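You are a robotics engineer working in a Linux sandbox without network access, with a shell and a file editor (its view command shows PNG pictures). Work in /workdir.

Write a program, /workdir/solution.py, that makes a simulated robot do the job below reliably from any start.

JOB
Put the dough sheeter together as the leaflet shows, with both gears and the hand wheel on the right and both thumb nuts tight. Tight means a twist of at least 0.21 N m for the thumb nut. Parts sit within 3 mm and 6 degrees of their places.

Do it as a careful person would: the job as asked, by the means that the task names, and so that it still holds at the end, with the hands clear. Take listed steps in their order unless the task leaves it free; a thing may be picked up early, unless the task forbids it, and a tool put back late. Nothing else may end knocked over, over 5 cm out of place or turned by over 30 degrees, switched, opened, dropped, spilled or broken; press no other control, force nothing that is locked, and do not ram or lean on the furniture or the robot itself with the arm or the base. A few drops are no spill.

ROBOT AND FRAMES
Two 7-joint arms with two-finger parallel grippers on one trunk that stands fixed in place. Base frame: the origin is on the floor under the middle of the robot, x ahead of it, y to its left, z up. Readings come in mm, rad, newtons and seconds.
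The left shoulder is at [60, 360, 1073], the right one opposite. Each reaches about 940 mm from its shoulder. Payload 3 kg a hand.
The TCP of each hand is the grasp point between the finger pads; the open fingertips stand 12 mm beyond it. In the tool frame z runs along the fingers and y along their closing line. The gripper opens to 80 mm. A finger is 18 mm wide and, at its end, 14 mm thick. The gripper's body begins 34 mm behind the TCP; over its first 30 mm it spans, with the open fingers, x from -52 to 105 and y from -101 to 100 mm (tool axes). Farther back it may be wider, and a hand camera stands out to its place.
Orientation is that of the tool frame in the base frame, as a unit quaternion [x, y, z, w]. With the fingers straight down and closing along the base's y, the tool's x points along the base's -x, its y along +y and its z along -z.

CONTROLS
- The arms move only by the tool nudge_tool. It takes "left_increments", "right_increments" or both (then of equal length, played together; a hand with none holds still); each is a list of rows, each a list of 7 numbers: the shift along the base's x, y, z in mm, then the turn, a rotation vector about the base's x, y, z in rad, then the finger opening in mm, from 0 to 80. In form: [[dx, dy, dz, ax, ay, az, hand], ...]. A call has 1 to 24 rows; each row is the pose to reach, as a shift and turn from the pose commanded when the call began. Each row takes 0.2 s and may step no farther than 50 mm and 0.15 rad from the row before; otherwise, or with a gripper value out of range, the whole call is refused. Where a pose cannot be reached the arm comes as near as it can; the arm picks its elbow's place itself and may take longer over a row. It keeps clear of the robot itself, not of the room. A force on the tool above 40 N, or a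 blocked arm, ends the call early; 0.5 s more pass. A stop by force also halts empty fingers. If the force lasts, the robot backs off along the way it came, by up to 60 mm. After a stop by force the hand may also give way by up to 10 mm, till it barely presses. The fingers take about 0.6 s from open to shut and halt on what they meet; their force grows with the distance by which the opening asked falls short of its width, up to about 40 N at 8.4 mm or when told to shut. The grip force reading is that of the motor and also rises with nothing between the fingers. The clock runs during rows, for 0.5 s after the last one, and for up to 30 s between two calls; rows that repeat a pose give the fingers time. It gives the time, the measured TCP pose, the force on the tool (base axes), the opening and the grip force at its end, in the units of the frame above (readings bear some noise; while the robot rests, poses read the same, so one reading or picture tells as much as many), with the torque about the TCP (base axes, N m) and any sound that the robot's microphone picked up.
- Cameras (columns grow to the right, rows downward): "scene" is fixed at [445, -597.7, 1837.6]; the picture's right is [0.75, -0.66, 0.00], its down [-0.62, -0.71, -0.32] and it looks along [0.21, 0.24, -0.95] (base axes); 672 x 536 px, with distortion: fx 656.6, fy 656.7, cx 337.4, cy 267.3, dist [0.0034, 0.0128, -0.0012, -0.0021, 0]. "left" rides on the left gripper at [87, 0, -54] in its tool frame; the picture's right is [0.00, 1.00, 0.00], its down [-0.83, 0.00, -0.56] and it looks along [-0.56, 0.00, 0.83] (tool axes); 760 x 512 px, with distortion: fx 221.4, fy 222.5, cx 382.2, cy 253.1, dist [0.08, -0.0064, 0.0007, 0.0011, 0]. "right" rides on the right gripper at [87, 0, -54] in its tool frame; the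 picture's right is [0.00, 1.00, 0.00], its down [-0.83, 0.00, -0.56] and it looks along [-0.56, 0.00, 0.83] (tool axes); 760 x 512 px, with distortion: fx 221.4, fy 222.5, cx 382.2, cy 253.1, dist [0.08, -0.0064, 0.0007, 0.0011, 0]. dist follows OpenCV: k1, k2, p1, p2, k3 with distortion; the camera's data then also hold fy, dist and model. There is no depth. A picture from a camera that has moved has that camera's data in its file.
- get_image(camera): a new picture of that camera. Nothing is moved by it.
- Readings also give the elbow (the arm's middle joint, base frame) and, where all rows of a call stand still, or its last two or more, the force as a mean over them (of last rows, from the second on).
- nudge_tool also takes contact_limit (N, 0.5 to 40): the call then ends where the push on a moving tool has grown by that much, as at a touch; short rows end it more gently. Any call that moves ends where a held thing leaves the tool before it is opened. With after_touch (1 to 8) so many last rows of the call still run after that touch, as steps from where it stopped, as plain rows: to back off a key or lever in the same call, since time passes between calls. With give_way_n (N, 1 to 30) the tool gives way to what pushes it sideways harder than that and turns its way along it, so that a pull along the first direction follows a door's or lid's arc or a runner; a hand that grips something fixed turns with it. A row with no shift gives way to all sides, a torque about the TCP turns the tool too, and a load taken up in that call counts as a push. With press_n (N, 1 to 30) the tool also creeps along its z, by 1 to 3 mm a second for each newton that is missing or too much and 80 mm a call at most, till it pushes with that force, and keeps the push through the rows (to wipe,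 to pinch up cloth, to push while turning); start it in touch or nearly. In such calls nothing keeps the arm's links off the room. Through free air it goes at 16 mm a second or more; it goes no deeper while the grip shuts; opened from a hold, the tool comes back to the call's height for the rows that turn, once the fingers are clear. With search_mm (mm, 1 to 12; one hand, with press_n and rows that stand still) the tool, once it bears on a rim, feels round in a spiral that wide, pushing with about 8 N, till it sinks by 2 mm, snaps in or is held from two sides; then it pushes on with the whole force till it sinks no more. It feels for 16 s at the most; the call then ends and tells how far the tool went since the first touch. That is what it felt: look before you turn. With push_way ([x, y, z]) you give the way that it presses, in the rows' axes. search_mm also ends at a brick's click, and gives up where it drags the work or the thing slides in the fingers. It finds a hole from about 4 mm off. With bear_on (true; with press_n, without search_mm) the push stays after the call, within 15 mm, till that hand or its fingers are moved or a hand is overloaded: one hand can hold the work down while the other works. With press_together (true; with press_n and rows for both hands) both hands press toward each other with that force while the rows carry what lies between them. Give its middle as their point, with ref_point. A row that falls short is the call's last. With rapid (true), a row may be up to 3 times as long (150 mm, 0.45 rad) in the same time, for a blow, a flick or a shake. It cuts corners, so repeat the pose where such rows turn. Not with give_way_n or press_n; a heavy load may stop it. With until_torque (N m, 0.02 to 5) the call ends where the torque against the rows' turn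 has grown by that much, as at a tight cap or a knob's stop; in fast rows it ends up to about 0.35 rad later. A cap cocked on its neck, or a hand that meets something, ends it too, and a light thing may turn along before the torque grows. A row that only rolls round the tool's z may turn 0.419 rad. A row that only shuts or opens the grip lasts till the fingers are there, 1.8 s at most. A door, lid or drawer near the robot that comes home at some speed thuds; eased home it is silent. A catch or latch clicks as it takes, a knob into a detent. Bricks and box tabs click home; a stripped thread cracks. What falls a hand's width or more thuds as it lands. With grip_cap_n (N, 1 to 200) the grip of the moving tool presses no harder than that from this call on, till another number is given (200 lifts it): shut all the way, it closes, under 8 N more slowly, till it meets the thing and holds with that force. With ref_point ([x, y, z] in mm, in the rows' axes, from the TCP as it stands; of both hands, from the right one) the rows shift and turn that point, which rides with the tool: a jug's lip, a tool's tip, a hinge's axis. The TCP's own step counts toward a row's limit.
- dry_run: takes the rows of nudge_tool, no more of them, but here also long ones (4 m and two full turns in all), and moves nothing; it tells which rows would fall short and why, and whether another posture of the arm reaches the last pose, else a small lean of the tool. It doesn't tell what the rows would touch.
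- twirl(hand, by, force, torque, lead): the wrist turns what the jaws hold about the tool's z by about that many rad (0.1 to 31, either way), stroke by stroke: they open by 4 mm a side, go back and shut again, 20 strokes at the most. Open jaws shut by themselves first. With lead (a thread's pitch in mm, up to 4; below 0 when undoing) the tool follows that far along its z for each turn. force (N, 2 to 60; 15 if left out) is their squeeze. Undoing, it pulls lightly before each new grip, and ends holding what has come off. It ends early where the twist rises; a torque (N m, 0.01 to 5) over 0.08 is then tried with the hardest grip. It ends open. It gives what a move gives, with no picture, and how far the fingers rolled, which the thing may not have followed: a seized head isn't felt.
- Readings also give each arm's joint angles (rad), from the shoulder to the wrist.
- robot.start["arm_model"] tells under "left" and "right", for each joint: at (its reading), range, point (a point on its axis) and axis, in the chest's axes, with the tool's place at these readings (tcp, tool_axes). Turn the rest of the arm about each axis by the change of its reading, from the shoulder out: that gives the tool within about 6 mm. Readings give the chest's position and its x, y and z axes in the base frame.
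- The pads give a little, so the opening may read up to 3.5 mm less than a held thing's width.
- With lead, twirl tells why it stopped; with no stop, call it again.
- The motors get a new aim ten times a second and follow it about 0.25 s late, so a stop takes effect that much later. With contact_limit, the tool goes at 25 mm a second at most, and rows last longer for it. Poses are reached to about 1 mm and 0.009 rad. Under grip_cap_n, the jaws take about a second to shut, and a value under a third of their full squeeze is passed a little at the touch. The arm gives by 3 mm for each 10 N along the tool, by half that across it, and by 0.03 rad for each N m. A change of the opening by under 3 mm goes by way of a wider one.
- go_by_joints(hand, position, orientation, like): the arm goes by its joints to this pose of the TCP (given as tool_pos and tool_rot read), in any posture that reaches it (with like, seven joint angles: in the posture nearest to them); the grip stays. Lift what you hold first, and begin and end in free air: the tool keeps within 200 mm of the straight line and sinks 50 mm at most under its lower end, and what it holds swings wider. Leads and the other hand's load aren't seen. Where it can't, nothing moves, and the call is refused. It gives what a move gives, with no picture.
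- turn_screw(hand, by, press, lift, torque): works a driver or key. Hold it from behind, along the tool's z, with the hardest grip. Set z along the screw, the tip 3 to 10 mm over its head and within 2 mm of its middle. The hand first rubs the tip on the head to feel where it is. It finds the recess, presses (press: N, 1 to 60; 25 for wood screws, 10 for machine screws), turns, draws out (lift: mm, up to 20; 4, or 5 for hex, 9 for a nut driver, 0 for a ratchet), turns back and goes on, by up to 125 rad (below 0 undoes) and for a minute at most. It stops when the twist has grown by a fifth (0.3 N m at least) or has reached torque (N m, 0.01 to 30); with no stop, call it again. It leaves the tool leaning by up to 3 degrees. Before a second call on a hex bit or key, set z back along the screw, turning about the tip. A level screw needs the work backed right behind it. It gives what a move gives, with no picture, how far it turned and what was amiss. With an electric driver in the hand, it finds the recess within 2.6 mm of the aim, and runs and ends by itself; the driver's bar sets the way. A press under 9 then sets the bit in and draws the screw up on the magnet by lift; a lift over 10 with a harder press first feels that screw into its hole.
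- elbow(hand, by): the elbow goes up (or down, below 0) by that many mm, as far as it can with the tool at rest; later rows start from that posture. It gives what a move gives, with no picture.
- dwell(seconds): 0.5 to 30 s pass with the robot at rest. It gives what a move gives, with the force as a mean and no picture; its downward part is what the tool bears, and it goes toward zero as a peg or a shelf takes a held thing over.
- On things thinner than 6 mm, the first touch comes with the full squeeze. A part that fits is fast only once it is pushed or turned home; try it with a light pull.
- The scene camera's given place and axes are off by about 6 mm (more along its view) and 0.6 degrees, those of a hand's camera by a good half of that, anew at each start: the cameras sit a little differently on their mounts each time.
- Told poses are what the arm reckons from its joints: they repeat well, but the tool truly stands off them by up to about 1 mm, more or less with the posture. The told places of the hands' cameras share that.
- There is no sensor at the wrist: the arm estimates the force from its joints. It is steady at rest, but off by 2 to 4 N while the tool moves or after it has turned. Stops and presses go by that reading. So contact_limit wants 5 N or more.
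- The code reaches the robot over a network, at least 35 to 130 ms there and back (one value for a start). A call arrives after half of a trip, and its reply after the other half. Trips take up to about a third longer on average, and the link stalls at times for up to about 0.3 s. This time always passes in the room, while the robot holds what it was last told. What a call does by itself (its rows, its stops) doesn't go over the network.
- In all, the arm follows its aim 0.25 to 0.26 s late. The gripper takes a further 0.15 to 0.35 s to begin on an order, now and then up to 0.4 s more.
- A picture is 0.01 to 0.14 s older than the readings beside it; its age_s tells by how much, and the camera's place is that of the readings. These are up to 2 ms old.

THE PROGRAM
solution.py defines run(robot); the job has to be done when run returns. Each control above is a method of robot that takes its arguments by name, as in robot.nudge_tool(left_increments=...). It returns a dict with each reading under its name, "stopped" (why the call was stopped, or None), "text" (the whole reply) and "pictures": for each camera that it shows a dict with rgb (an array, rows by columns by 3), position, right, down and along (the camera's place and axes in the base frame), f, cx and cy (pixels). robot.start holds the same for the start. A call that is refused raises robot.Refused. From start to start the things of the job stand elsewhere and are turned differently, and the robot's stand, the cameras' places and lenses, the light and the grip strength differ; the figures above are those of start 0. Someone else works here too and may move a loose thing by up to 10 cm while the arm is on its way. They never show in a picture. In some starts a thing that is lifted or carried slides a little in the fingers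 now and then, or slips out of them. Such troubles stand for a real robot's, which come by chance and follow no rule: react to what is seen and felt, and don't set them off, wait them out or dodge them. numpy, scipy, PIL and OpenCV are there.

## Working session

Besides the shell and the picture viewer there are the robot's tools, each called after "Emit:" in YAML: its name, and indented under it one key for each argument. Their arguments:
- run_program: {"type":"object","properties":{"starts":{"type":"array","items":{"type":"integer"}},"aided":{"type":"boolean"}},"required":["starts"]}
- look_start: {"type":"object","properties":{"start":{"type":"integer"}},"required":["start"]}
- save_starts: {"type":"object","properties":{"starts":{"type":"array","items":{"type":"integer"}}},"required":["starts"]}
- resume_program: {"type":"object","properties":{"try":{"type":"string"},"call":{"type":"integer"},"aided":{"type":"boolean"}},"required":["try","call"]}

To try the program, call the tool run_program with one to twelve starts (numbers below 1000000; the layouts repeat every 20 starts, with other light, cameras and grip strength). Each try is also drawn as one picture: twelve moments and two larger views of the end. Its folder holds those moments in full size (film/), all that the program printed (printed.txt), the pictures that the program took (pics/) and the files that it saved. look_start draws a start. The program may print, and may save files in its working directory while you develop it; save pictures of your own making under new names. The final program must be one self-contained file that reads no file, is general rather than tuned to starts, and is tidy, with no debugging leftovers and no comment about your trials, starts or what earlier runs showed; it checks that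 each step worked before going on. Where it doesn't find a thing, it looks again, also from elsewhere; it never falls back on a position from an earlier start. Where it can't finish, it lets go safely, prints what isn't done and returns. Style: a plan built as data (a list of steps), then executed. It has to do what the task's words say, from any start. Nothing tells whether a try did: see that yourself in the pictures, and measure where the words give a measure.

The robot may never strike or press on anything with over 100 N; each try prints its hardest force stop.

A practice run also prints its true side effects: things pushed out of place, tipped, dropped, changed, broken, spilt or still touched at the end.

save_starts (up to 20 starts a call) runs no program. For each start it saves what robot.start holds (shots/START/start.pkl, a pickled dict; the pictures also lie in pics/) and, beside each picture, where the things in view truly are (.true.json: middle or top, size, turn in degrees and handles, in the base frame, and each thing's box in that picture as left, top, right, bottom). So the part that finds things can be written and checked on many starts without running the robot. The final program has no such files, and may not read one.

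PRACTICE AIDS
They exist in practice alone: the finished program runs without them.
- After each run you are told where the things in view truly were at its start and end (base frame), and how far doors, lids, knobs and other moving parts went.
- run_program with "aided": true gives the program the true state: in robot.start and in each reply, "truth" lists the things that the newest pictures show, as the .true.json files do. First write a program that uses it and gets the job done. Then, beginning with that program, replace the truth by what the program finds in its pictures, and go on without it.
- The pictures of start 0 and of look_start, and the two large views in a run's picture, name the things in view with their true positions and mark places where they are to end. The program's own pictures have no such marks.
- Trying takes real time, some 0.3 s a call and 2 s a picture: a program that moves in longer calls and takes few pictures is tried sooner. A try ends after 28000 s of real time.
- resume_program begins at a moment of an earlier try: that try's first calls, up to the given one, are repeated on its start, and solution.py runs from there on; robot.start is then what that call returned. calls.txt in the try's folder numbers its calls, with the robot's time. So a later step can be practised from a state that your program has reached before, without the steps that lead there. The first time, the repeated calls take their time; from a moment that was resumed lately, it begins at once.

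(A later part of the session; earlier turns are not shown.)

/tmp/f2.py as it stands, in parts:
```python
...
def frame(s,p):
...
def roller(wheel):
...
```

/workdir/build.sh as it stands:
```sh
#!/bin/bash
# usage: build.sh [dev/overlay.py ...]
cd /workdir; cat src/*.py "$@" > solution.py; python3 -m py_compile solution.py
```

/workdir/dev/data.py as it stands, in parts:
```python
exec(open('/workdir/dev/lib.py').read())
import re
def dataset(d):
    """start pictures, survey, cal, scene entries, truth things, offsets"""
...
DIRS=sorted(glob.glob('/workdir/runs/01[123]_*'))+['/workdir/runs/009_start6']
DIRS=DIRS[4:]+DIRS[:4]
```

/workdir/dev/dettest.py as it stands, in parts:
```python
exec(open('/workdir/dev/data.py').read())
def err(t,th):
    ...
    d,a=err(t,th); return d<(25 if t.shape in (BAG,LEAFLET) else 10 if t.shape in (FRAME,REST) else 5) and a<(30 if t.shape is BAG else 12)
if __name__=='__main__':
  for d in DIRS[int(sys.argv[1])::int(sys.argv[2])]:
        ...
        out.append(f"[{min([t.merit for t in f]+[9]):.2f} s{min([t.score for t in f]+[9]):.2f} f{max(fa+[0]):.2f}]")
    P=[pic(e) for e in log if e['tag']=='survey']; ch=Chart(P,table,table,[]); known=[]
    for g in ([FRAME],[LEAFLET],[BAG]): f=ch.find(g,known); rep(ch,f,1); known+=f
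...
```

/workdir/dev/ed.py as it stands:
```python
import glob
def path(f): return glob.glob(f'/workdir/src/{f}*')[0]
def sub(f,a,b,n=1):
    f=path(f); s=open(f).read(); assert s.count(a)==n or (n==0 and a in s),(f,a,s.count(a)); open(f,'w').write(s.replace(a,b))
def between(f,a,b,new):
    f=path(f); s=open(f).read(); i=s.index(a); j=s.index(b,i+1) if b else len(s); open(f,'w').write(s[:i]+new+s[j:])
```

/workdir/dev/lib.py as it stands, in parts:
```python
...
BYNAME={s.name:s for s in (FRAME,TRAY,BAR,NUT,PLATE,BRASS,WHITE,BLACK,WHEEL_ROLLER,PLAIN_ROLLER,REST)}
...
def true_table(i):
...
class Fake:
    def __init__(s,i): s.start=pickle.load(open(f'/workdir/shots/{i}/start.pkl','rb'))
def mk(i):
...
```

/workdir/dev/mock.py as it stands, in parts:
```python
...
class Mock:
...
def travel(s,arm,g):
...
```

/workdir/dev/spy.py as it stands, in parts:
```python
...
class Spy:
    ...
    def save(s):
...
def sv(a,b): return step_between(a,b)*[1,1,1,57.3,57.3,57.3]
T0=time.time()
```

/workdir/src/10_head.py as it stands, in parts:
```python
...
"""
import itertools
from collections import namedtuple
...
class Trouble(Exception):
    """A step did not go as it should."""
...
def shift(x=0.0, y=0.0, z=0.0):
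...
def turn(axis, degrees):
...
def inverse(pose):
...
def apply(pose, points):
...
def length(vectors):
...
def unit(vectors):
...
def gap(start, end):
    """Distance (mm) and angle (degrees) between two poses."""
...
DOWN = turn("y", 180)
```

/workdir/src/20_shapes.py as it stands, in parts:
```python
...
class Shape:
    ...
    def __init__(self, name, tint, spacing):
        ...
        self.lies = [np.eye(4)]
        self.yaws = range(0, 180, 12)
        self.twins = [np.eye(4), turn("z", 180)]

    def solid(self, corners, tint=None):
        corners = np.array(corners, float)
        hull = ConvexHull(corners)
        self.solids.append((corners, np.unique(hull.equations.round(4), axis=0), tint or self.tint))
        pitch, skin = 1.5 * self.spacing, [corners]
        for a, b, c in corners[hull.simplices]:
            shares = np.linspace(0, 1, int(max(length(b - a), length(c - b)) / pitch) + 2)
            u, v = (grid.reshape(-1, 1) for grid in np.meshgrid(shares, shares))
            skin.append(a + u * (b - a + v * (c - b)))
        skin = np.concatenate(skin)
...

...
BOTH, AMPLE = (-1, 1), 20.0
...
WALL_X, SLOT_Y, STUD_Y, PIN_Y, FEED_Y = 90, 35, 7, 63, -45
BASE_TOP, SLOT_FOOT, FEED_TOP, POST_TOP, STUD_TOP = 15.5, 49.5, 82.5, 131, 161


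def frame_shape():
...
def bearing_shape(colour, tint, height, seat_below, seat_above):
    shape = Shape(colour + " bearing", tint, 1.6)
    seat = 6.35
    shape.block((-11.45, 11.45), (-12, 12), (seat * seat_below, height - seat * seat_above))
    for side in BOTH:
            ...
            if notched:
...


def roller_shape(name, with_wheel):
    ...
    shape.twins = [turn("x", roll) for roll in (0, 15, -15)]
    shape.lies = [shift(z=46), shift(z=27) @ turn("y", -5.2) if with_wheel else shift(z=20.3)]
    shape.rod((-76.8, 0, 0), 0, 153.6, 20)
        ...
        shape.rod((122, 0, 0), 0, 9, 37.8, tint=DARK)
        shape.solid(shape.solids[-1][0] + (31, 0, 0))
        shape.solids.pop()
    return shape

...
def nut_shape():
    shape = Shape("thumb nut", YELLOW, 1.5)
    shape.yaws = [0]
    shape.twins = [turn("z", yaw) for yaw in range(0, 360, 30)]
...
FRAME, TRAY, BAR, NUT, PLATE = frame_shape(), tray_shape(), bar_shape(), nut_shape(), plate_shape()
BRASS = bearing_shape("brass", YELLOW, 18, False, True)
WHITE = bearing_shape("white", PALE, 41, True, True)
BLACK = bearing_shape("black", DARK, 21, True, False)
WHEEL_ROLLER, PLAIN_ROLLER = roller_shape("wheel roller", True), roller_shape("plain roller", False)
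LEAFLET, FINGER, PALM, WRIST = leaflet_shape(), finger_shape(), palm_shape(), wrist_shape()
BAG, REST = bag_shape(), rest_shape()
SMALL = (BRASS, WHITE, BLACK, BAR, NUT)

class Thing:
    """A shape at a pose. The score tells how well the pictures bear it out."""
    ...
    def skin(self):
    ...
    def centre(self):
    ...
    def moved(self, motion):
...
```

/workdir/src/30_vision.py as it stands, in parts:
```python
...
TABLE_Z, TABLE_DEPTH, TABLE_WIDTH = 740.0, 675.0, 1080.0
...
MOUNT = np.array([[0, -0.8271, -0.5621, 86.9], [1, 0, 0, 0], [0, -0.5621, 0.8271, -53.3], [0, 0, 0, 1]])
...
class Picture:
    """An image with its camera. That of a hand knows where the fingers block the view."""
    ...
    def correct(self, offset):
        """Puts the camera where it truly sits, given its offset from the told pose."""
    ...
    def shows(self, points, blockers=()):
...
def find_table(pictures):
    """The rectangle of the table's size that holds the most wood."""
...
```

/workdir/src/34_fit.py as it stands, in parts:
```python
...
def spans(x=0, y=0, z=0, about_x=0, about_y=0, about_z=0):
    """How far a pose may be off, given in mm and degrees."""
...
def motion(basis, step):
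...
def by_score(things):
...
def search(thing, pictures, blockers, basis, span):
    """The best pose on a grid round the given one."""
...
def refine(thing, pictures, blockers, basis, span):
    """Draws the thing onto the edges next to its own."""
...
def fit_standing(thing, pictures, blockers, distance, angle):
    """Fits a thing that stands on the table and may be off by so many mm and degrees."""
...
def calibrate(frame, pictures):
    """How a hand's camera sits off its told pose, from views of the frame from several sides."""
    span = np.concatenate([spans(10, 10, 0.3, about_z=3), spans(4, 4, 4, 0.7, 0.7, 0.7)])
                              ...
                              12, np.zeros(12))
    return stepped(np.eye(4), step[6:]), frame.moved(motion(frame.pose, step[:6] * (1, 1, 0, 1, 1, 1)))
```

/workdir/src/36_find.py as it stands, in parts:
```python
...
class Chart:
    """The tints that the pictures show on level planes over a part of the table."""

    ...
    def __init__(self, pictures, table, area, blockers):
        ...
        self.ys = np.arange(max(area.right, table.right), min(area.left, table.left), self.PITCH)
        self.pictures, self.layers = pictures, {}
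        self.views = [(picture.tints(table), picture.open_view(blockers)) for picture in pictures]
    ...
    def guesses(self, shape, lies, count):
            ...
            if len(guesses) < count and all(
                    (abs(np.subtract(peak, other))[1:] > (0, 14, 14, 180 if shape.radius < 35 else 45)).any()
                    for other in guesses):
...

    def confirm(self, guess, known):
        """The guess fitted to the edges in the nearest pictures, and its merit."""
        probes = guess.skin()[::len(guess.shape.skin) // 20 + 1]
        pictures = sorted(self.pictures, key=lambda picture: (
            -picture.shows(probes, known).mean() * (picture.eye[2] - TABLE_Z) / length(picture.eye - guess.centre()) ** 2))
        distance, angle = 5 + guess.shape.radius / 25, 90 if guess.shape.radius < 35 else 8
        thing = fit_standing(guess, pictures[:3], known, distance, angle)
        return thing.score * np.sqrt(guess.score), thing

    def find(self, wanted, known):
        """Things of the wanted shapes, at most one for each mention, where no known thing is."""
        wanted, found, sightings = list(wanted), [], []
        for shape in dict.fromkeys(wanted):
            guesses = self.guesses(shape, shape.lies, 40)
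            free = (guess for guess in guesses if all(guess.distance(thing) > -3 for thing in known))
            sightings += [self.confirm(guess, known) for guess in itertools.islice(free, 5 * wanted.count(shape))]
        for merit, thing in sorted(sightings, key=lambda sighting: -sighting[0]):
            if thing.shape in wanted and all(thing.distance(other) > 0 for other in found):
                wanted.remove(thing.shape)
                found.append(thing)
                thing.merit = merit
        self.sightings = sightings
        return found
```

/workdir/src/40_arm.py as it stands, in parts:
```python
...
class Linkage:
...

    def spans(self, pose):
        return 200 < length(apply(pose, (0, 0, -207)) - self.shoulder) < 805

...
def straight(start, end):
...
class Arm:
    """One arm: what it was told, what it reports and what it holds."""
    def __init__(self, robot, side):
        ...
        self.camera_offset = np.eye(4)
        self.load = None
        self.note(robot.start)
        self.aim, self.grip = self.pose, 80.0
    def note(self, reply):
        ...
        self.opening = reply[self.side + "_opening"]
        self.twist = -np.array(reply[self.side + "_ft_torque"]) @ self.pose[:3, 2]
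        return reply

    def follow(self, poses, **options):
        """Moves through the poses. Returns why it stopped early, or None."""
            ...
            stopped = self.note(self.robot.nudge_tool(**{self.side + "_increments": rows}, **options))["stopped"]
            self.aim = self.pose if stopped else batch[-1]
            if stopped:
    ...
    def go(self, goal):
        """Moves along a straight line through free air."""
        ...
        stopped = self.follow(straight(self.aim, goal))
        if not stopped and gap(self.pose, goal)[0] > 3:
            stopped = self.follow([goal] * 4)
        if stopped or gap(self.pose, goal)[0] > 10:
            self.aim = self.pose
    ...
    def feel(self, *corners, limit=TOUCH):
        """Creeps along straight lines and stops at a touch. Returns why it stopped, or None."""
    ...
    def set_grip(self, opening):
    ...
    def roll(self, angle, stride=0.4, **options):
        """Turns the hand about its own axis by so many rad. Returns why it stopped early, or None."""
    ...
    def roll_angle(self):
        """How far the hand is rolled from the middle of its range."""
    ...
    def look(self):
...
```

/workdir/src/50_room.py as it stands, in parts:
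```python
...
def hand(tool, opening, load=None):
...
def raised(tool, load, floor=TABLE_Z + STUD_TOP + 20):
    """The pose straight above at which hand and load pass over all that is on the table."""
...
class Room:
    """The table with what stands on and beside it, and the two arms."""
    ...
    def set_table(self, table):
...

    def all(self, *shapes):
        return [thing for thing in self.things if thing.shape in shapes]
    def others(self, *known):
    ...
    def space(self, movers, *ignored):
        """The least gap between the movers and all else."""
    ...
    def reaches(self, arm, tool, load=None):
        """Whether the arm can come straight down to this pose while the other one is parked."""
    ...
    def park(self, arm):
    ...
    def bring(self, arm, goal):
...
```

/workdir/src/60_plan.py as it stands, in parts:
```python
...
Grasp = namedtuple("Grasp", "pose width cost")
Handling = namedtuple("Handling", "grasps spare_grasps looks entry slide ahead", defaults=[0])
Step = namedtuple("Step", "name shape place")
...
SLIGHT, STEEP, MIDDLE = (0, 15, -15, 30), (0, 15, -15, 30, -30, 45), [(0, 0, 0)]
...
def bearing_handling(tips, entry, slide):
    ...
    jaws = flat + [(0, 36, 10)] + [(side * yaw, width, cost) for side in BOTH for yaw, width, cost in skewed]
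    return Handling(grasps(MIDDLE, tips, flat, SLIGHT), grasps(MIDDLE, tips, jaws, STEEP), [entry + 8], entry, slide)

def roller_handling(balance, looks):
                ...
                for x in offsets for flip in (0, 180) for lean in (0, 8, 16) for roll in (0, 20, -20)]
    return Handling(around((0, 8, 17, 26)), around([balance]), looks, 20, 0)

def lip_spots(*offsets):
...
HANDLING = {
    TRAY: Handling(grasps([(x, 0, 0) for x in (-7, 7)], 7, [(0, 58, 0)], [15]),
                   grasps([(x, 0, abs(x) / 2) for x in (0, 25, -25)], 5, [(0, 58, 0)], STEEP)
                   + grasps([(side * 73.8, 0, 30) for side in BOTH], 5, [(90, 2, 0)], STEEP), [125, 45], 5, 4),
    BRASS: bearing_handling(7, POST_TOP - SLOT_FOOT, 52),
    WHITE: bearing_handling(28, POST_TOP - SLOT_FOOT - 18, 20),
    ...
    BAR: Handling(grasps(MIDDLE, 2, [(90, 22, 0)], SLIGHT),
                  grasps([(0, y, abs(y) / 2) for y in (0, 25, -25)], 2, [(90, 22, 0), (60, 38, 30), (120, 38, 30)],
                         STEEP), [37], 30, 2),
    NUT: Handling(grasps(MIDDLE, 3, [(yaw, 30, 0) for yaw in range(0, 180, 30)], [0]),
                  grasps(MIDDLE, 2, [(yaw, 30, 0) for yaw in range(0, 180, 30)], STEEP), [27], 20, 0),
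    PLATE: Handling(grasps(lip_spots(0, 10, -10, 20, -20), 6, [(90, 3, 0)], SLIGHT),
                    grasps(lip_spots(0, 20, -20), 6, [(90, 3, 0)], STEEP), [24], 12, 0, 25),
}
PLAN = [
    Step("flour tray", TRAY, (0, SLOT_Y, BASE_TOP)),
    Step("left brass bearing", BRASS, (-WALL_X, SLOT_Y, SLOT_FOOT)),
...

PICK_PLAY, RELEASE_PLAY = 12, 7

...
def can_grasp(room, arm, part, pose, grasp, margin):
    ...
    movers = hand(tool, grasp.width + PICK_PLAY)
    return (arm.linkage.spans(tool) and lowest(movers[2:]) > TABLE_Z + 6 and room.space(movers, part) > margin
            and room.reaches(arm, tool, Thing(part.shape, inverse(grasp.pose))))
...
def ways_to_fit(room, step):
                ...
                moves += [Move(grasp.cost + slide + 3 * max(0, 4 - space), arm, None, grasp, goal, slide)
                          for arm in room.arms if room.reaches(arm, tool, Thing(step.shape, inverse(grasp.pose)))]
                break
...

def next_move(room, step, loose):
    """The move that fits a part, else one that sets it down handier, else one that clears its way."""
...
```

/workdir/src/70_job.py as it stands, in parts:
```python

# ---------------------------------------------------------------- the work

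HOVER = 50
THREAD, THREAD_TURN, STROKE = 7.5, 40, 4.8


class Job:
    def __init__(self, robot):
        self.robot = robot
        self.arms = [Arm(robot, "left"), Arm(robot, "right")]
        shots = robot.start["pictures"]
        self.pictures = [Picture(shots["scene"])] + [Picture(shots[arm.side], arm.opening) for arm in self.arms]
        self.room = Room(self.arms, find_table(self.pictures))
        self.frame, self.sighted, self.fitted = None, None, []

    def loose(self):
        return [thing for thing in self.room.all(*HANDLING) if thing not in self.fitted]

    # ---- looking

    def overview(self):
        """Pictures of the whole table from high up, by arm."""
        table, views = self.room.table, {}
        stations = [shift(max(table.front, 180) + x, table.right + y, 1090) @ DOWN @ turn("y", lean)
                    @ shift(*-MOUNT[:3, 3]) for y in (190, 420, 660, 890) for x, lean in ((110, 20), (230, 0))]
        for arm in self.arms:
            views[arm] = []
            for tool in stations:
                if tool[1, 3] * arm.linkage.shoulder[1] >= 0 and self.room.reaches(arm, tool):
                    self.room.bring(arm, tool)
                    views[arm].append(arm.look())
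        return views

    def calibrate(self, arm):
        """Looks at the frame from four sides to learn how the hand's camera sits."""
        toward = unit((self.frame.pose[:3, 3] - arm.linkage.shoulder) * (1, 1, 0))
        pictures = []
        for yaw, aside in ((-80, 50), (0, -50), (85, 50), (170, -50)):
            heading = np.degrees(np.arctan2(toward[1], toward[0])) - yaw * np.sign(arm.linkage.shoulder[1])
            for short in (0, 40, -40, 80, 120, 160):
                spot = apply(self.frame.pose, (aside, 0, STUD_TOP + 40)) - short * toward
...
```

```bash
cd /workdir && cp -r src dev/src_ctx2 && python3 - <<'E'
exec(open('/workdir/dev/ed.py').read())
# finding
between('36','    def confirm(',None,'''    def confirm(self, guess, known):
        """The guess fitted to the edges in the pictures that show it best."""
        probes = guess.skin()[::len(guess.shape.skin) // 20 + 1]

        def worth(picture):
            sight = picture.eye - guess.centre()
            return picture.shows(probes, known).mean() * sight[2] / (sight @ sight)

        return fit_standing(guess, sorted(self.pictures, key=worth)[-3:], known,
                            5 + guess.shape.radius / 25, guess.shape.yaw_doubt)

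    def find(self, wanted, known, least=0.5):
        """Things of the wanted shapes, at most one for each mention, where no known thing is."""
        wanted, found, sightings = list(wanted), [], []
        for shape in dict.fromkeys(wanted):
            free = (guess for guess in self.guesses(shape, shape.lies, 40)
                    if all(guess.distance(thing) > -3 for thing in known))
            sightings += [(guess, self.confirm(guess, known))
                          for guess in itertools.islice(free, 5 * wanted.count(shape))]
        for _, thing in sorted(sightings, key=lambda pair: -np.sqrt(pair[0].score) * pair[1].score):
            if thing.shape in wanted and thing.score > least and all(thing.distance(other) > -1 for other in found):
                wanted.remove(thing.shape)
                found.append(thing)
        return found

    def find_rest(self, known):
        """The rest has the table's colour, so it is sought under the rollers that lie on it."""
        cradled = [thing for thing in known if thing.shape in ROLLERS and thing.pose[2, 3] > TABLE_Z + CRADLE - 3]
        guesses = [Thing(REST, roller.pose @ shift(0, side * 42, -CRADLE)) for roller in cradled for side in BOTH]
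        return by_score(self.confirm(guess, known) for guess in guesses or self.guesses(REST, REST.lies, 8))[:1]
''')
sub('36','180 if shape.radius < 35 else 45','45 if shape.yaw_doubt < 90 else 360')
sub('20','        self.yaws = range(0, 180, 12)\n','        self.yaws, self.yaw_doubt = range(0, 180, 12), 10\n')
sub('20','    seat = 6.35\n','    shape.yaw_doubt, seat = 90, 6.35\n')
sub('20','shape.yaws = [0]','shape.yaws, shape.yaw_doubt = [0], 1')
sub('20','[shift(z=46),','[shift(z=CRADLE),')
sub('20','15.5, 49.5, 82.5, 131, 161\n','15.5, 49.5, 82.5, 131, 161\nCRADLE = 46\n')
sub('20','SMALL = (BRASS, WHITE, BLACK, BAR, NUT)','ROLLERS, SMALL = (WHEEL_ROLLER, PLAIN_ROLLER), (BRASS, WHITE, BLACK, BAR, NUT)')
sub('20','''        shape.solid(shape.solids[-1][0] + (31, 0, 0))
        shape.solids.pop()
''','''        shape.claim(shape.solids[-1][0] + (31, 0, 0))  # wherever the handle may stand
''')
between('20','    def solid(','        pitch, skin =','''    def solid(self, corners, tint=None):
        corners = np.array(corners, float)
        planes = np.unique(ConvexHull(corners).equations.round(4), axis=0)
        self.solids.append((corners, planes, tint or self.tint))
        self.claim(corners)

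    def claim(self, corners):
        """Adds a convex body to the skin: the points by which gaps are measured."""
''')
sub('20','corners[hull.simplices]','corners[ConvexHull(corners).simplices]')
# arm
sub('40','self.aim = self.pose if stopped else batch[-1]','self.aim = self.pose if stopped or "press_n" in options else batch[-1]')
sub('40','''        if not stopped and gap(self.pose, goal)[0] > 3:
            stopped = self.follow([goal] * 4)
''','')
# room
sub('50','    def all(self','''    def holding(self, things):
        """The same room with other things in it."""
        room = copy.copy(self)
        room.things = things
        return room

    def all(self''')
sub('10','import itertools','import copy\nimport itertools')
# plan
sub('60','looks entry slide ahead", defaults=[0])','looks slide ahead", defaults=[0])')
sub('60','[entry + 8], entry, slide)','[entry + 8], slide)')
sub('60','looks, 20, 0)','looks, 0)'); sub('60','[125, 45], 5, 4)','[125, 45], 4)'); sub('60','[37], 30, 2)','[37], 2)'); sub('60','[27], 20, 0)','[27], 0)'); sub('60','[24], 12, 0, 25)','[24], 0, 25)')
sub('60','lip_spots(0, 10, -10, 20, -20), 6,','lip_spots(0, 15, -15), 7.5,')
sub('60','PICK_PLAY, RELEASE_PLAY = 12, 7','PICK_PLAY, RELEASE_PLAY = 12, 5.5')
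between('60','def next_move(',None,'''def clearing_move(room, step, loose):
    """A move that rescues a part which the step would hit or hem in, if there is one."""
    coming = Thing(step.shape, room.all(FRAME)[0].pose @ shift(*step.place))
    fuller = room.holding(room.things + [coming])
    for part in loose:
        if part.shape is not step.shape and length(coming.skin() - part.centre()).min() < 120 and (
                part.distance(coming) < 8 or not ways_to_lift(fuller, part, [3])):
            move = aside_move(room, part, coming.skin())
            if move:
                return move
    return None


def next_move(room, step, loose):
    """The move that fits a part, else one that sets it down handier, else one that clears its way."""
    parts, fits = [part for part in loose if part.shape is step.shape], ways_to_fit(room, step)
    if not parts or not fits:
        raise Trouble("no arm can get to its place" if parts else "it is nowhere to be seen")
    between = (parts[0].centre() + room.all(FRAME)[0].centre()) / 2
    blockers = sorted((part for part in loose if part.shape in SMALL and part is not parts[0]),
                      key=lambda part: length(part.centre() - between))
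    for count in range(len(blockers[:5]) + 1):
        emptier = room.holding(room.others(*blockers[:count]))
        parts = [part for part in parts if part in emptier.things]
        lifts = filter(None, (ways_to_lift(emptier, part) for part in parts))
        relays = filter(None, (relay_move(emptier, ways, fits) for ways in lifts))
        move = direct_move(emptier, parts, fits) or next(relays, None)
        if move and count:
            needed = move.goal if move.slide is None else move.part.pose
            move = aside_move(room, blockers[count - 1], [move.part.centre(), needed[:3, 3]])
        if move:
            return move
    raise Trouble("no arm can take hold of it")
''')
open('/workdir/src/70_job.py','w').write('''

# ---------------------------------------------------------------- the work

HOVER, SURE, ATTEMPTS = 50, 0.55, 6
THREAD, THREAD_TURN, RUN_UP, STROKE, TWIST = 7.5, 36, 0.6, 4.4, 0.25
SEARCH_ORDER = [(WHEEL_ROLLER,), (PLAIN_ROLLER, PLATE, TRAY), (BAR,), (BRASS, WHITE, BLACK, NUT)]


class Job:
    """What is known of the room, what is still to do, and the skills that do it."""

    def __init__(self, robot):
        self.arms = [Arm(robot, "left"), Arm(robot, "right")]
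        shots = robot.start["pictures"]
        self.first_pictures = [Picture(shots["scene"])] + [Picture(shots[arm.side], arm.opening) for arm in self.arms]
        self.room = Room(self.arms, find_table(self.first_pictures))
        self.troubles = (Trouble, robot.Refused)
        self.to_do, self.fitted = list(PLAN), []
        self.frame = self.sighted = None
        self.sure = SURE

    def loose(self):
        return [thing for thing in self.room.all(*HANDLING) if thing not in self.fitted]

    # ---- looking

    def look_from(self, arm, tool):
        self.room.bring(arm, tool)
        if arm.grip < 80:
            arm.set_grip(80)
        return arm.look()

    def overview(self, aside=0):
        """Pictures of the whole table from high up, by arm."""
        table = self.room.table
        stations = [shift(max(table.front, 180) + x, table.right + y + aside, 1090) @ DOWN @ turn("y", lean)
                    @ shift(*-MOUNT[:3, 3]) for y in (190, 420, 660, 890) for x, lean in ((110, 20), (230, 0))]
        return {arm: [self.look_from(arm, tool) for tool in stations
                      if tool[1, 3] * arm.linkage.shoulder[1] >= 0 and self.room.reaches(arm, tool)]
                for arm in self.arms}

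    def circle_frame(self, arm):
        """Pictures of the frame and what lies round it, from four sides."""
        toward = unit((self.frame.pose[:3, 3] - arm.linkage.shoulder) * (1, 1, 0))
        pictures = []
        for yaw, aside in ((-80, 50), (0, -50), (85, 50), (170, -50)):
            heading = np.degrees(np.arctan2(toward[1], toward[0])) - yaw * np.sign(arm.linkage.shoulder[1])
            for short in (0, 40, -40, 80, 120, 160):
                spot = apply(self.frame.pose, (aside, 0, STUD_TOP + 40)) - short * toward
                tool = shift(*spot) @ turn("z", heading) @ DOWN
                if self.room.reaches(arm, tool) and self.room.space(hand(tool, 80)) >= AMPLE:
                    pictures.append(self.look_from(arm, tool))
                    break
        return pictures

    def find_fixtures(self, pictures, known):
        """Starts the room afresh with the known things, the frame, the leaflet and the bag."""
        chart = Chart(pictures, self.room.table, [])
        things = known or chart.find([FRAME], [], 0.4)
        if not things:
            raise Trouble("the frame is nowhere to be seen")
        for shape in (LEAFLET, BAG):
            things += chart.find([shape], things, 0.25)
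        self.frame, self.room.things = things[0], things

    def find_parts(self, pictures):
        """Finds all loose parts afresh."""
        room = self.room
        room.things = room.others(*self.loose())
        chart = Chart(pictures, room.table, room.others(*room.all(REST)))
        for shapes in SEARCH_ORDER:
            room.things += chart.find([step.shape for step in self.to_do if step.shape in shapes], room.things)
        if not room.all(REST):
            room.things += chart.find_rest(room.things)

    def get_bearings(self, aside):
        """Finds the table and all that is on it, and learns how the hands' cameras sit."""
        views = self.overview(aside)
        self.room.set_table(find_table(self.first_pictures + sum(views.values(), [])))
        self.find_fixtures(sum(views.values(), []), [])
        for arm in reversed(self.arms):
            around = self.circle_frame(arm)
            if around:
                arm.camera_offset, self.frame.pose = calibrate(self.frame, around)
            views[arm] += around
            for picture in views[arm]:
                picture.correct(arm.camera_offset)
        self.find_fixtures(sum(views.values(), []), [self.frame])
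        self.find_parts(sum(views.values(), []))
        self.sighted = self.frame.pose

    def take_stock(self, aside):
        """Looks over the table again, and from round the frame too if the next part does not show."""
        pictures = sum(self.overview(aside).values(), [])
        chart = Chart(pictures, self.room.table, [])
        seen = chart.confirm(self.frame, self.fitted)
        self.move_frame(seen if seen.score > SURE else by_score([seen] + chart.find([FRAME], [], 0.3))[0])
        self.find_parts(pictures)
        if len(self.loose()) < len(self.to_do):
            self.find_parts(pictures + sum(map(self.circle_frame, reversed(self.arms)), []))

    def move_frame(self, seen):
        for thing in self.fitted:
            thing.pose = seen.pose @ inverse(self.frame.pose) @ thing.pose
        self.frame.pose, self.frame.score = seen.pose, seen.score

    def refit_frame(self, arm, picture):
        """Follows the frame if it has shifted, and notes how it stands to the hand just now."""
        blockers = self.room.others(self.frame) + ([arm.load.moved(picture.tool)] if arm.load else [])
        seen = fit_standing(self.frame, [picture], blockers, 6, 3)
        if seen.score < self.sure:
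            raise Trouble("the frame is not where it was")
        self.move_frame(seen)
        self.sighted = refine(seen, [picture], blockers, shift(*picture.eye), spans(1, 1, 0.5, 0.1, 0.1, 0.3)).pose

    def refit_part(self, part, picture, tolerance):
        """Follows a loose part, as long as it is within so many mm and degrees of where it was."""
        seen = fit_standing(part, [picture], self.room.others(part), 8 + part.shape.radius / 10,
                            min(part.shape.yaw_doubt, 20))
        distance, angle = gap(part.pose, seen.pose)
        part.pose, part.score = seen.pose, seen.score
        if seen.score < self.sure or max(distance, angle) > tolerance:
            raise Trouble(f"the {part.shape.name} is not where it was")

    def refit_load(self, arm, picture):
        """Sees how the part sits in the fingers."""
        held, blockers, fits = arm.load.moved(picture.tool), self.room.things, []
        free = held.shape is not NUT
        for tilt in (0, 14, -14, 28, -28):
            near = held.moved(picture.tool @ turn("y", tilt) @ inverse(picture.tool))
            near = search(near, [picture], blockers, picture.tool, spans(x=6 * free, z=6, about_y=7))
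            fits.append(refine(near, [picture], blockers, picture.tool, spans(2 * free, 0.2, 2, 0.7, 3, 0.5)))
            if fits[0].score > 0.7:
                break
        arm.load = by_score(fits)[0].moved(inverse(picture.tool))

    def is_in_place(self, arm, part):
        """Looks at a fitted part from one side and, failing that, from the other."""
        above = raised(arm.aim, None)
        outward = self.frame.pose[:3, 0] * np.sign(apply(inverse(self.frame.pose), above[:3, 3])[0])
        for aside in (70, -60, 0) if part.shape in SMALL else (0, -50, 50):
            tool = shift(*aside * outward) @ above
            if self.room.reaches(arm, tool) and self.room.space(hand(tool, 80)) > 10:
                picture = self.look_from(arm, tool)
                part.score = fit_standing(part, [picture], self.room.others(part), 2, 2).score
                if part.score > SURE - 0.1:
                    return True
        return False

    # ---- handling

    def pick(self, move):
        arm, part, grasp = move.arm, move.part, move.grasp
        self.refit_part(part, self.look_from(arm, shift(z=HOVER) @ part.pose @ grasp.pose), 15)
        arm.grip = grasp.width + PICK_PLAY
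        tool = part.pose @ grasp.pose
        arm.follow(straight(arm.aim, shift(z=HOVER - 5) @ tool) + [shift(z=HOVER - 5) @ tool] * 2)
        if arm.feel(tool) and gap(arm.pose, tool)[0] > 3:
            raise Trouble("the hand met something on its way down")
        self.refit_part(part, arm.look(), 6)
        arm.set_grip(0)
        if arm.opening < 0.5:
            raise Trouble("the fingers closed on nothing")
        self.room.things.remove(part)
        arm.load, arm.source = Thing(part.shape, inverse(grasp.pose)), part.pose

    def let_go(self, arm, pose):
        """Leaves the held part at that pose."""
        part, arm.load = Thing(arm.load.shape, pose), None
        self.room.things.append(part)
        arm.set_grip(arm.opening + RELEASE_PLAY)
        return part

    def withdraw(self, arm):
        """Lifts the hand out from among things; where it snags, a little to one side."""
        for x, y in ((0, 0), (0, 0), (3, 0), (-6, 0), (3, 3), (0, -6)):
            if not arm.feel(arm.aim @ shift(x, y), shift(z=30) @ arm.aim @ shift(x, y), limit=10):
                break
        arm.go(raised(arm.aim, arm.load))

    def set_down(self, arm, pose):
        self.room.travel(arm, shift(z=HOVER) @ pose @ inverse(arm.load.pose))
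        self.refit_load(arm, arm.look())
        tool = pose @ inverse(arm.load.pose)
        arm.feel(shift(z=HOVER - 10) @ tool, shift(z=-1) @ tool)
        if arm.pose[2, 3] > tool[2, 3] + 8:
            raise Trouble(f"the {arm.load.shape.name} met something above the table")
        self.let_go(arm, pose)
        self.withdraw(arm)

    def tool_for(self, move, height):
        return self.sighted @ shift(z=height) @ move.goal @ inverse(move.arm.load.pose)

    def height(self, move):
        """How far the held part is above its place."""
        return (move.arm.pose - self.tool_for(move, 0))[2, 3]

    def line_up(self, move, height, ahead=np.eye(4)):
        """Brings the held part to that height over its place, by eye."""
        arm = move.arm
        for _ in range(3):
            if arm.feel(ahead @ self.tool_for(move, height)):
                raise Trouble("it met something above its place")
            picture = arm.look()
            self.refit_load(arm, picture)
            slid, tilted = gap(arm.load.pose, inverse(move.grasp.pose))
            if arm.load.score < self.sure - 0.1 or slid > 10 or tilted > 10:
                raise Trouble("it has slid in the fingers")
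            self.refit_frame(arm, picture)
            if max(gap(arm.aim, ahead @ self.tool_for(move, height))) < 3:
                break

    def lower(self, move, start):
        """Lowers the held part from that height. Returns whether it went in."""
        arm, depth = move.arm, THREAD if move.part.shape is NUT else move.slide
        enough = 7 if move.part.shape is TRAY else depth + 2.5
        arm.feel(self.tool_for(move, start - 4), self.tool_for(move, depth - 1))
        if self.height(move) > enough and move.part.shape is not TRAY:
            arm.follow([arm.aim] * 3, press_n=8, search_mm=4, push_way=[0, 0, -1])
        if self.height(move) > enough:
            arm.go(shift(z=start - self.height(move)) @ arm.aim)
        return self.height(move) <= enough

    def insert(self, move):
        arm, handling = move.arm, HANDLING[move.part.shape]
        ahead = shift(*-handling.ahead * self.frame.pose[:3, 1])
        self.sighted = self.frame.pose
        self.room.travel(arm, ahead @ self.tool_for(move, handling.looks[0] + 25))
        for height in handling.looks[:-1]:
            self.line_up(move, height, ahead)
        try:
            for _ in range(3):
                self.line_up(move, handling.looks[-1])
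                if self.lower(move, handling.looks[-1]):
                    return
            raise Trouble("it does not go in")
        except Trouble:
            arm.feel(ahead @ arm.aim)
            raise

    def stroke(self, arm):
        """Turns the nut on until its twist has risen by TWIST. Returns by how many rad."""
        arm.roll(-(STROKE + RUN_UP) / 2 - arm.roll_angle())
        arm.roll(RUN_UP)  # so that the wrist's own friction is in the reading before the fingers close
        arm.set_grip(0)
        before, gripped = arm.roll_angle(), arm.opening > 20
        arm.roll(STROKE * gripped, until_torque=TWIST)
        arm.set_grip(40)
        if not gripped:
            raise Trouble("it is no longer on its stud")
        return arm.roll_angle() - before

    def tighten(self, arm):
        """Runs the nut down until it has stopped three strokes short."""
        arm.set_grip(40)
        arm.feel(shift(z=1 - THREAD) @ arm.aim)
        strokes = []
        while sum(strokes) < 2 * THREAD_TURN and len(strokes) < 25:
            strokes.append(self.stroke(arm))
            if sum(turned < STROKE - 0.2 for turned in strokes[-4:]) >= 3:
                return True
        return False

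    def fit(self, move, step):
        """Puts the held part in its place and makes sure that it is there."""
        arm = move.arm
        self.insert(move)
        part = self.let_go(arm, self.frame.pose @ move.goal)
        if step.shape is NUT and not self.tighten(arm):
            print(f"The {step.name} was turned as hard as the fingers can, but no twist of {TWIST} N m was felt.")
        self.withdraw(arm)
        self.fitted.append(part)
        if not self.is_in_place(arm, part):
            self.take_stock(0)
            if sum(thing.shape is step.shape for thing in self.loose()) == sum(
                    later.shape is step.shape for later in self.to_do):
                self.fitted.remove(part)
                raise Trouble("it has fallen out of its place")
            print(f"The {step.name} was felt to go in, but the pictures do not show it clearly.")

    # ---- carrying out the plan

    def free_hands(self):
        """Sets down what is held and lifts the hands clear."""
        for arm in self.arms:
            if not arm.load:
                arm.set_grip(max(arm.grip, arm.opening + RELEASE_PLAY))
            self.withdraw(arm)
            for pose in itertools.islice(resting_places(self.room, arm), 4) if arm.load else ():
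                with contextlib.suppress(*self.troubles):
                    if arm.load:
                        self.set_down(arm, pose)

    def attempt(self, step):
        for _ in range(8):
            move = clearing_move(self.room, step, self.loose()) or next_move(self.room, step, self.loose())
            self.pick(move)
            if move.slide is not None:
                return self.fit(move, step)
            self.set_down(move.arm, move.goal)
        raise Trouble("it cannot be brought within reach of its place")

    def carry_out(self, step):
        """Does one step; after a trouble, takes stock and tries again."""
        for failures in range(ATTEMPTS):
            self.sure, aside = SURE - 0.03 * failures, (0, 0, 70, -70, 35, -35)[failures]
            try:
                if failures:
                    self.free_hands()
                if self.sighted is None:
                    self.get_bearings(aside)
                elif failures:
                    self.take_stock(aside)
                self.attempt(step)
                return True
            except self.troubles as trouble:
                print(f"{step.name}: {trouble}")
        return False

    def stand_clear(self):
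        with contextlib.suppress(*self.troubles):
            self.free_hands()
        for arm in self.arms:
            with contextlib.suppress(*self.troubles):
                self.room.park(arm)


def run(robot):
    job = Job(robot)
    while job.to_do and job.carry_out(job.to_do[0]):
        job.to_do.pop(0)
    job.stand_clear()
    print("Not done: " + ", ".join(step.name for step in job.to_do) if job.to_do else "All parts are fitted.")
''')
sub('10','import copy\n','import contextlib\nimport copy\n')
sub('60','[24], 0, 25)','[30, 20], 0, 25)')
sub('34','frame.moved(motion(frame.pose, step[:6] * (1, 1, 0, 1, 1, 1)))','motion(frame.pose, step[:6] * (1, 1, 0, 1, 1, 1)) @ frame.pose')
sub('34','''"""How a hand's camera sits off its told pose, from views of the frame from several sides."""''','''"""How a hand's camera sits off its told pose, and the frame's pose, from views of several sides."""''')
between('36','    def __init__(','        self.pictures,','''    def __init__(self, pictures, table, blockers):
        self.xs = np.arange(table.front, table.back, self.PITCH)
        self.ys = np.arange(table.right, table.left, self.PITCH)
''')
sub('36','over a part of the table','over the table')
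sub('40','        self.load = None\n','        self.load = self.source = None\n')
sub('40','''        self.twist = -np.array(reply[self.side + "_ft_torque"]) @ self.pose[:3, 2]
        return reply''','''        if self.load and (self.opening < 0.5 or "left the tool" in (reply["stopped"] or "")):
            name, self.load, self.aim = self.load.shape.name, None, self.pose
            raise Trouble(f"the {name} slipped out of the fingers")
        return reply''')
sub('60','def clearing_move(','''def resting_places(room, arm):
    """Where the held part can be set down: where it came from, or on a free spot near there."""
    part, grasp = Thing(arm.load.shape, arm.source), Grasp(inverse(arm.load.pose), arm.opening, 0)
    for pose in itertools.chain([arm.source], itertools.islice(free_poses(room, part, [arm], AMPLE), 0, None, 7)):
        if can_grasp(room, arm, part, pose, grasp, 1):
            yield pose


def clearing_move(''')
E
sed -i 's/Chart(P,table,table,/Chart(P,table,/g' dev/dettest.py
python3 - <<'E'
s=open('/workdir/dev/mock.py').read()
s=s.replace("exec(open('/workdir/dev/lib.py').read())","exec(open('/workdir/dev/data.py').read())")
s=s[:s.index("if __name__")]+'''def layout(i):
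    f=f'/tmp/layout{i}.pkl'
    if not os.path.exists(f): pickle.dump([(t.shape.name,t.pose) for t in dataset(DIRS[i])[1]],open(f,'wb'))
    N=dict(BYNAME,**{'leaflet':LEAFLET,'semolina bag':BAG}); th=[]
    for n,p in pickle.load(open(f,'rb')):
        t=Thing(N[n],p)
        if not any(o.shape is t.shape and gap(o.pose,p)[0]<9 for o in th): th.append(t)
    return th
def shuffle(th,table,seed):
    rng=np.random.default_rng(seed)
    for t in th:
        if t.shape in SMALL+(TRAY,PLATE,FRAME):
            for k in range(30):
                n=Thing(t.shape,shift(*rng.uniform(-1,1,2)*(25 if t.shape is FRAME else 70))@t.pose@turn('z',rng.uniform(-180,180))); s=n.skin()
                if s[:,0].min()>table.front+10 and s[:,1].max()<table.left-30 and s[:,1].min()>table.right+30 and all(n.distance(o)>=19 for o in th if o is not t) and min(length(n.pose[:2,3]-(60,y)) for y in (360,-360))<850: t.pose=n.pose; break
if __name__=='__main__':
  Arm.look=lambda s:None
  for i in map(int,sys.argv[1:]):
    r=Mock(i%20); print(i,end=' '); t0=time.time()
    try:
        job=Job(r); room=job.room; job.overview(); room.set_table(true_table(i))
        room.things=layout(i%20); job.frame=room.all(FRAME)[0]; job.sighted=job.frame.pose
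        if i>=20: shuffle(room.things,room.table,i)
        job.refit_part=job.refit_frame=lambda *a:None
        job.refit_load=lambda arm,p:setattr(arm.load,'score',1); job.tighten=lambda arm:True; fit_standing=lambda t,*a:Thing(t.shape,t.pose,1)
        sd=job.set_down; job.set_down=lambda arm,p:(print(arm.load.shape.name[:3],end=' '),sd(arm,p))
        step=PLAN[0]; n=[len(job.circle_frame(arm)) for arm in job.arms[::-1]]
        if n!=[4,4]: print(n,end=' ')
        for step in PLAN: job.attempt(step)
        for a in (0,70,-70): job.overview(a)
        job.stand_clear()
        print('ok',f'{time.time()-t0:.0f}s',flush=True)
    except Exception as e:
        print('FAILED',e if isinstance(e,Trouble) else traceback.format_exc()[-500:],step.name,[p.pose[:2,3] for p in job.loose() if p.shape is step.shape],f'{time.time()-t0:.0f}s',flush=True)
        pickle.dump(([(t.shape.name,t.pose,t in job.fitted) for t in room.things],PLAN.index(step)),open(f'/tmp/fail{i}.pkl','wb'))
'''
open('/workdir/dev/mock.py','w').write(s)
E
cat > dev/par.sh <<'E'
#!/bin/bash
# par.sh script args... : splits args over two processes
export OMP_NUM_THREADS=1 OPENBLAS_NUM_THREADS=1
s=$1; shift; a=(); b=(); k=0; for x in "$@"; do ((k++%2)) && b+=($x) || a+=($x); done
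python3 $s "${a[@]}" >/tmp/1 2>&1 & python3 $s "${b[@]}" >/tmp/2 2>&1; wait; cat /tmp/1 /tmp/2
E
chmod +x dev/par.sh; dev/par.sh dev/mock.py $(seq 0 19) | cut -c1-330
```

```text
0 flo ok 17s
2 thu ok 20s
4 bra bra pla whi ok 28s
6 bra ok 19s
8 flo bra whi cap FAILED no arm can take hold of it right cap bar [array([668., -25.])] 24s
10 whi ok 20s
12 ok 17s
14 bra pla whi bla cap ok 31s
16 flo bra bla ok 30s
18 bra bla thu ok 22s
1 whi flo ok 24s
3 whi whi bla ok 22s
5 flo cap ok 17s
7 bra bra ok 20s
9 whi ok 18s
11 bra thu ok 24s
13 ok 17s
15 flo bra pla whi bla ok 27s
17 
FAIL left [ 473.7  -268.51  940.5 ] [ 665.9  -174.36  940.5 ] [0.99 0.79 0.   1.23 0.   1.13 1.01] None [0.99 1.08 0.   1.19 0.   0.87 1.01] None
FAILED there is no free way for the left arm feed plate [] 16s
19 bra whi cap thu ok 23s
```

```bash
cd /workdir && python3 - <<'E'
exec(open('/workdir/dev/ed.py').read())
sub('40','''    def spans(self, pose):
        return 200 < length(apply(pose, (0, 0, -207)) - self.shoulder) < 805''','''    def spans(self, pose, slack=0):
        return 200 < length(apply(pose, (0, 0, -207)) - self.shoulder) < 805 - slack''')
sub('60','arm.linkage.spans(tool) and','arm.linkage.spans(tool, 6) and')
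sub('60','''for arm in room.arms if room.reaches(arm, tool, Thing(step.shape, inverse(grasp.pose)))]''','''for arm in room.arms if arm.linkage.spans(tool, 15 + handling.ahead)
                          and room.reaches(arm, tool, Thing(step.shape, inverse(grasp.pose)))]''')
sub('60','''[(90, 22, 0), (60, 38, 30), (120, 38, 30)],
                         STEEP), [37], 2),''','''
                         [(90, 22, 0), (60, 38, 60), (120, 38, 60), (35, 64, 90), (145, 64, 90)], STEEP), [37], 2),''')
sub('60','-25)], 2, \n','-25)], 2,\n')
sub('70','''        if arm.opening < 0.5:
            raise Trouble("the fingers closed on nothing")''','''        if arm.opening < 0.5 or abs(arm.opening - grasp.width) > 3.5:
            raise Trouble(f"the {part.shape.name} has moved between the fingers")''')
E
cat > dev/aid3.py <<'E'

_run=run
def run(robot):
    robot=Spy(robot); J=Job; G={}
    def wrap(name,pre=None,post=None):
        f=getattr(J,name)
        def g(job,*a):
            G['job']=job; v=pre and pre(job,*a)
            try: r=f(job,*a); G['r']=r; return r
            finally: post and post(job,v,*a)
        setattr(J,name,g)
    def tag(t): robot.tag=t
    def name(job): return job.to_do[0].name if job.to_do else ''
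    wrap('overview',lambda j,*a:tag('survey')); wrap('circle_frame',lambda j,*a:tag('cal')); wrap('insert',lambda j,*a:tag('put '+name(j))); wrap('set_down',lambda j,*a:tag('down '+name(j)))
    wrap('is_in_place',lambda j,*a:tag('check '+name(j)),lambda j,v,arm,part:(print('  check',round(part.score,2),*[('TRUE',(apply(inverse(j.frame.pose),t['centre'])).round(1).tolist(),t['tilt']) for t in robot.truth if t['name']==part.shape.name and length(np.array(t['centre'])-part.centre())<60],round(time.time()-T0)),robot.log[-1].update(frame=j.frame.pose)))
    wrap('get_bearings',None,lambda j,v,a:(print(np.array(j.room.table)),[print(arm.side,4,sv(np.eye(4),arm.camera_offset)) for arm in j.arms]))
    wrap('find_parts',None,lambda j,v,p:print('STOCK',len(robot.log),len(j.loose()),'of',len(j.to_do),*[f'{t.shape.name[:3]} {t.pose[0,3]:.0f},{t.pose[1,3]:.0f} {t.score:.2f}'+('' if t.pose[2,2]>.9 else ' LYING') for t in j.room.others(*j.fitted)]))
    wrap('pick',lambda j,m:(tag('pick '+name(j)),print('>',name(j),'|',m.part.shape.name,m.arm.side,m.grasp.cost,m.slide,'pic',len(robot.log),'call',len(robot.calls))))
    wrap('refit_part',lambda j,p,*a:p.pose,lambda j,v,p,*a:print('  part',sv(v,p.pose)[[0,1,5]],round(p.score,2)))
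    wrap('refit_load',lambda j,arm,p:arm.load.pose,lambda j,v,arm,p:(print('  load',sv(np.eye(4),arm.load.pose@inverse(v)),round(arm.load.score,2)),robot.log[-1].update(load=(arm.load.shape.name,v,arm.load.pose))))
    wrap('refit_frame',lambda j,*a:j.frame.pose,lambda j,v,*a:(print('  frame',sv(v,j.frame.pose)[[0,1,5]],round(j.frame.score,2)),robot.log[-1].update(frame=j.frame.pose)))
    wrap('lower',None,lambda j,v,m,s:m.arm.load and print('  height',round(j.height(m),1)))
    wrap('stroke',None,lambda j,v,arm:print('  stroke',np.round(G['r'],2)))
    lk=Arm.look
    def look(arm):
        p=lk(arm); robot.log[-1].update(offset=arm.camera_offset); return p
    Arm.look=look
    try: (globals().get('extra') or (lambda r:0))(robot); _run(robot)
    except Exception: traceback.print_exc()
    robot.save()
E
cat > dev/exp_nut.py <<'E'

PLAN[:]=[PLAN[9],PLAN[11]]
def extra(robot):
    tg=Job.tighten
    def probe(arm,th,close,stride=0.4,ang=2.4):
        arm.roll(-2-arm.roll_angle()); arm.roll(0.6); t0=robot.last[arm.side+'_ft_torque'][2]
        if close: arm.set_grip(0)
        b=arm.roll_angle(); s=arm.roll(ang,stride,until_torque=th); t1=robot.last[arm.side+'_ft_torque'][2]; g=robot.last[arm.side+'_grasp_force']
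        if close: arm.set_grip(40)
        return f"{th}:{round(arm.roll_angle()-b,1) if s else '-'}({t1-t0:.2f})"
    def yaw(arm):
        a=arm.aim; arm.look(); arm.aim=a; return [(t['yaw'],t['centre'][2]) for t in robot.truth if t['name']=='thumb nut' and t['centre'][2]>850]
    def tighten(job,arm):
        r=tg(job,arm); print('EXP tight',r,yaw(arm))
        print('EXP free',*[probe(arm,t,0) for t in (.1,.1,.15,.15,.2,.2,.25)])
        print('EXP grip',*[probe(arm,t,1) for t in (.2,.3,.3,.4,.5,.6,.8)],yaw(arm))
        print('EXP slow',*[probe(arm,t,1,0.1,0.65) for t in (.2,.3,.4,.5,.8)],yaw(arm))
        return r
    Job.tighten=tighten
E
dev/par.sh dev/mock.py 8 17 | cut -c1-330; ./build.sh dev/spy.py dev/aid3.py dev/exp_nut.py
```

```text
8 FAILED the flour tray has moved between the fingers flour tray [array([734., 180.])] 1s
17 FAILED the flour tray has moved between the fingers flour tray [array([661., 282.])] 1s
```

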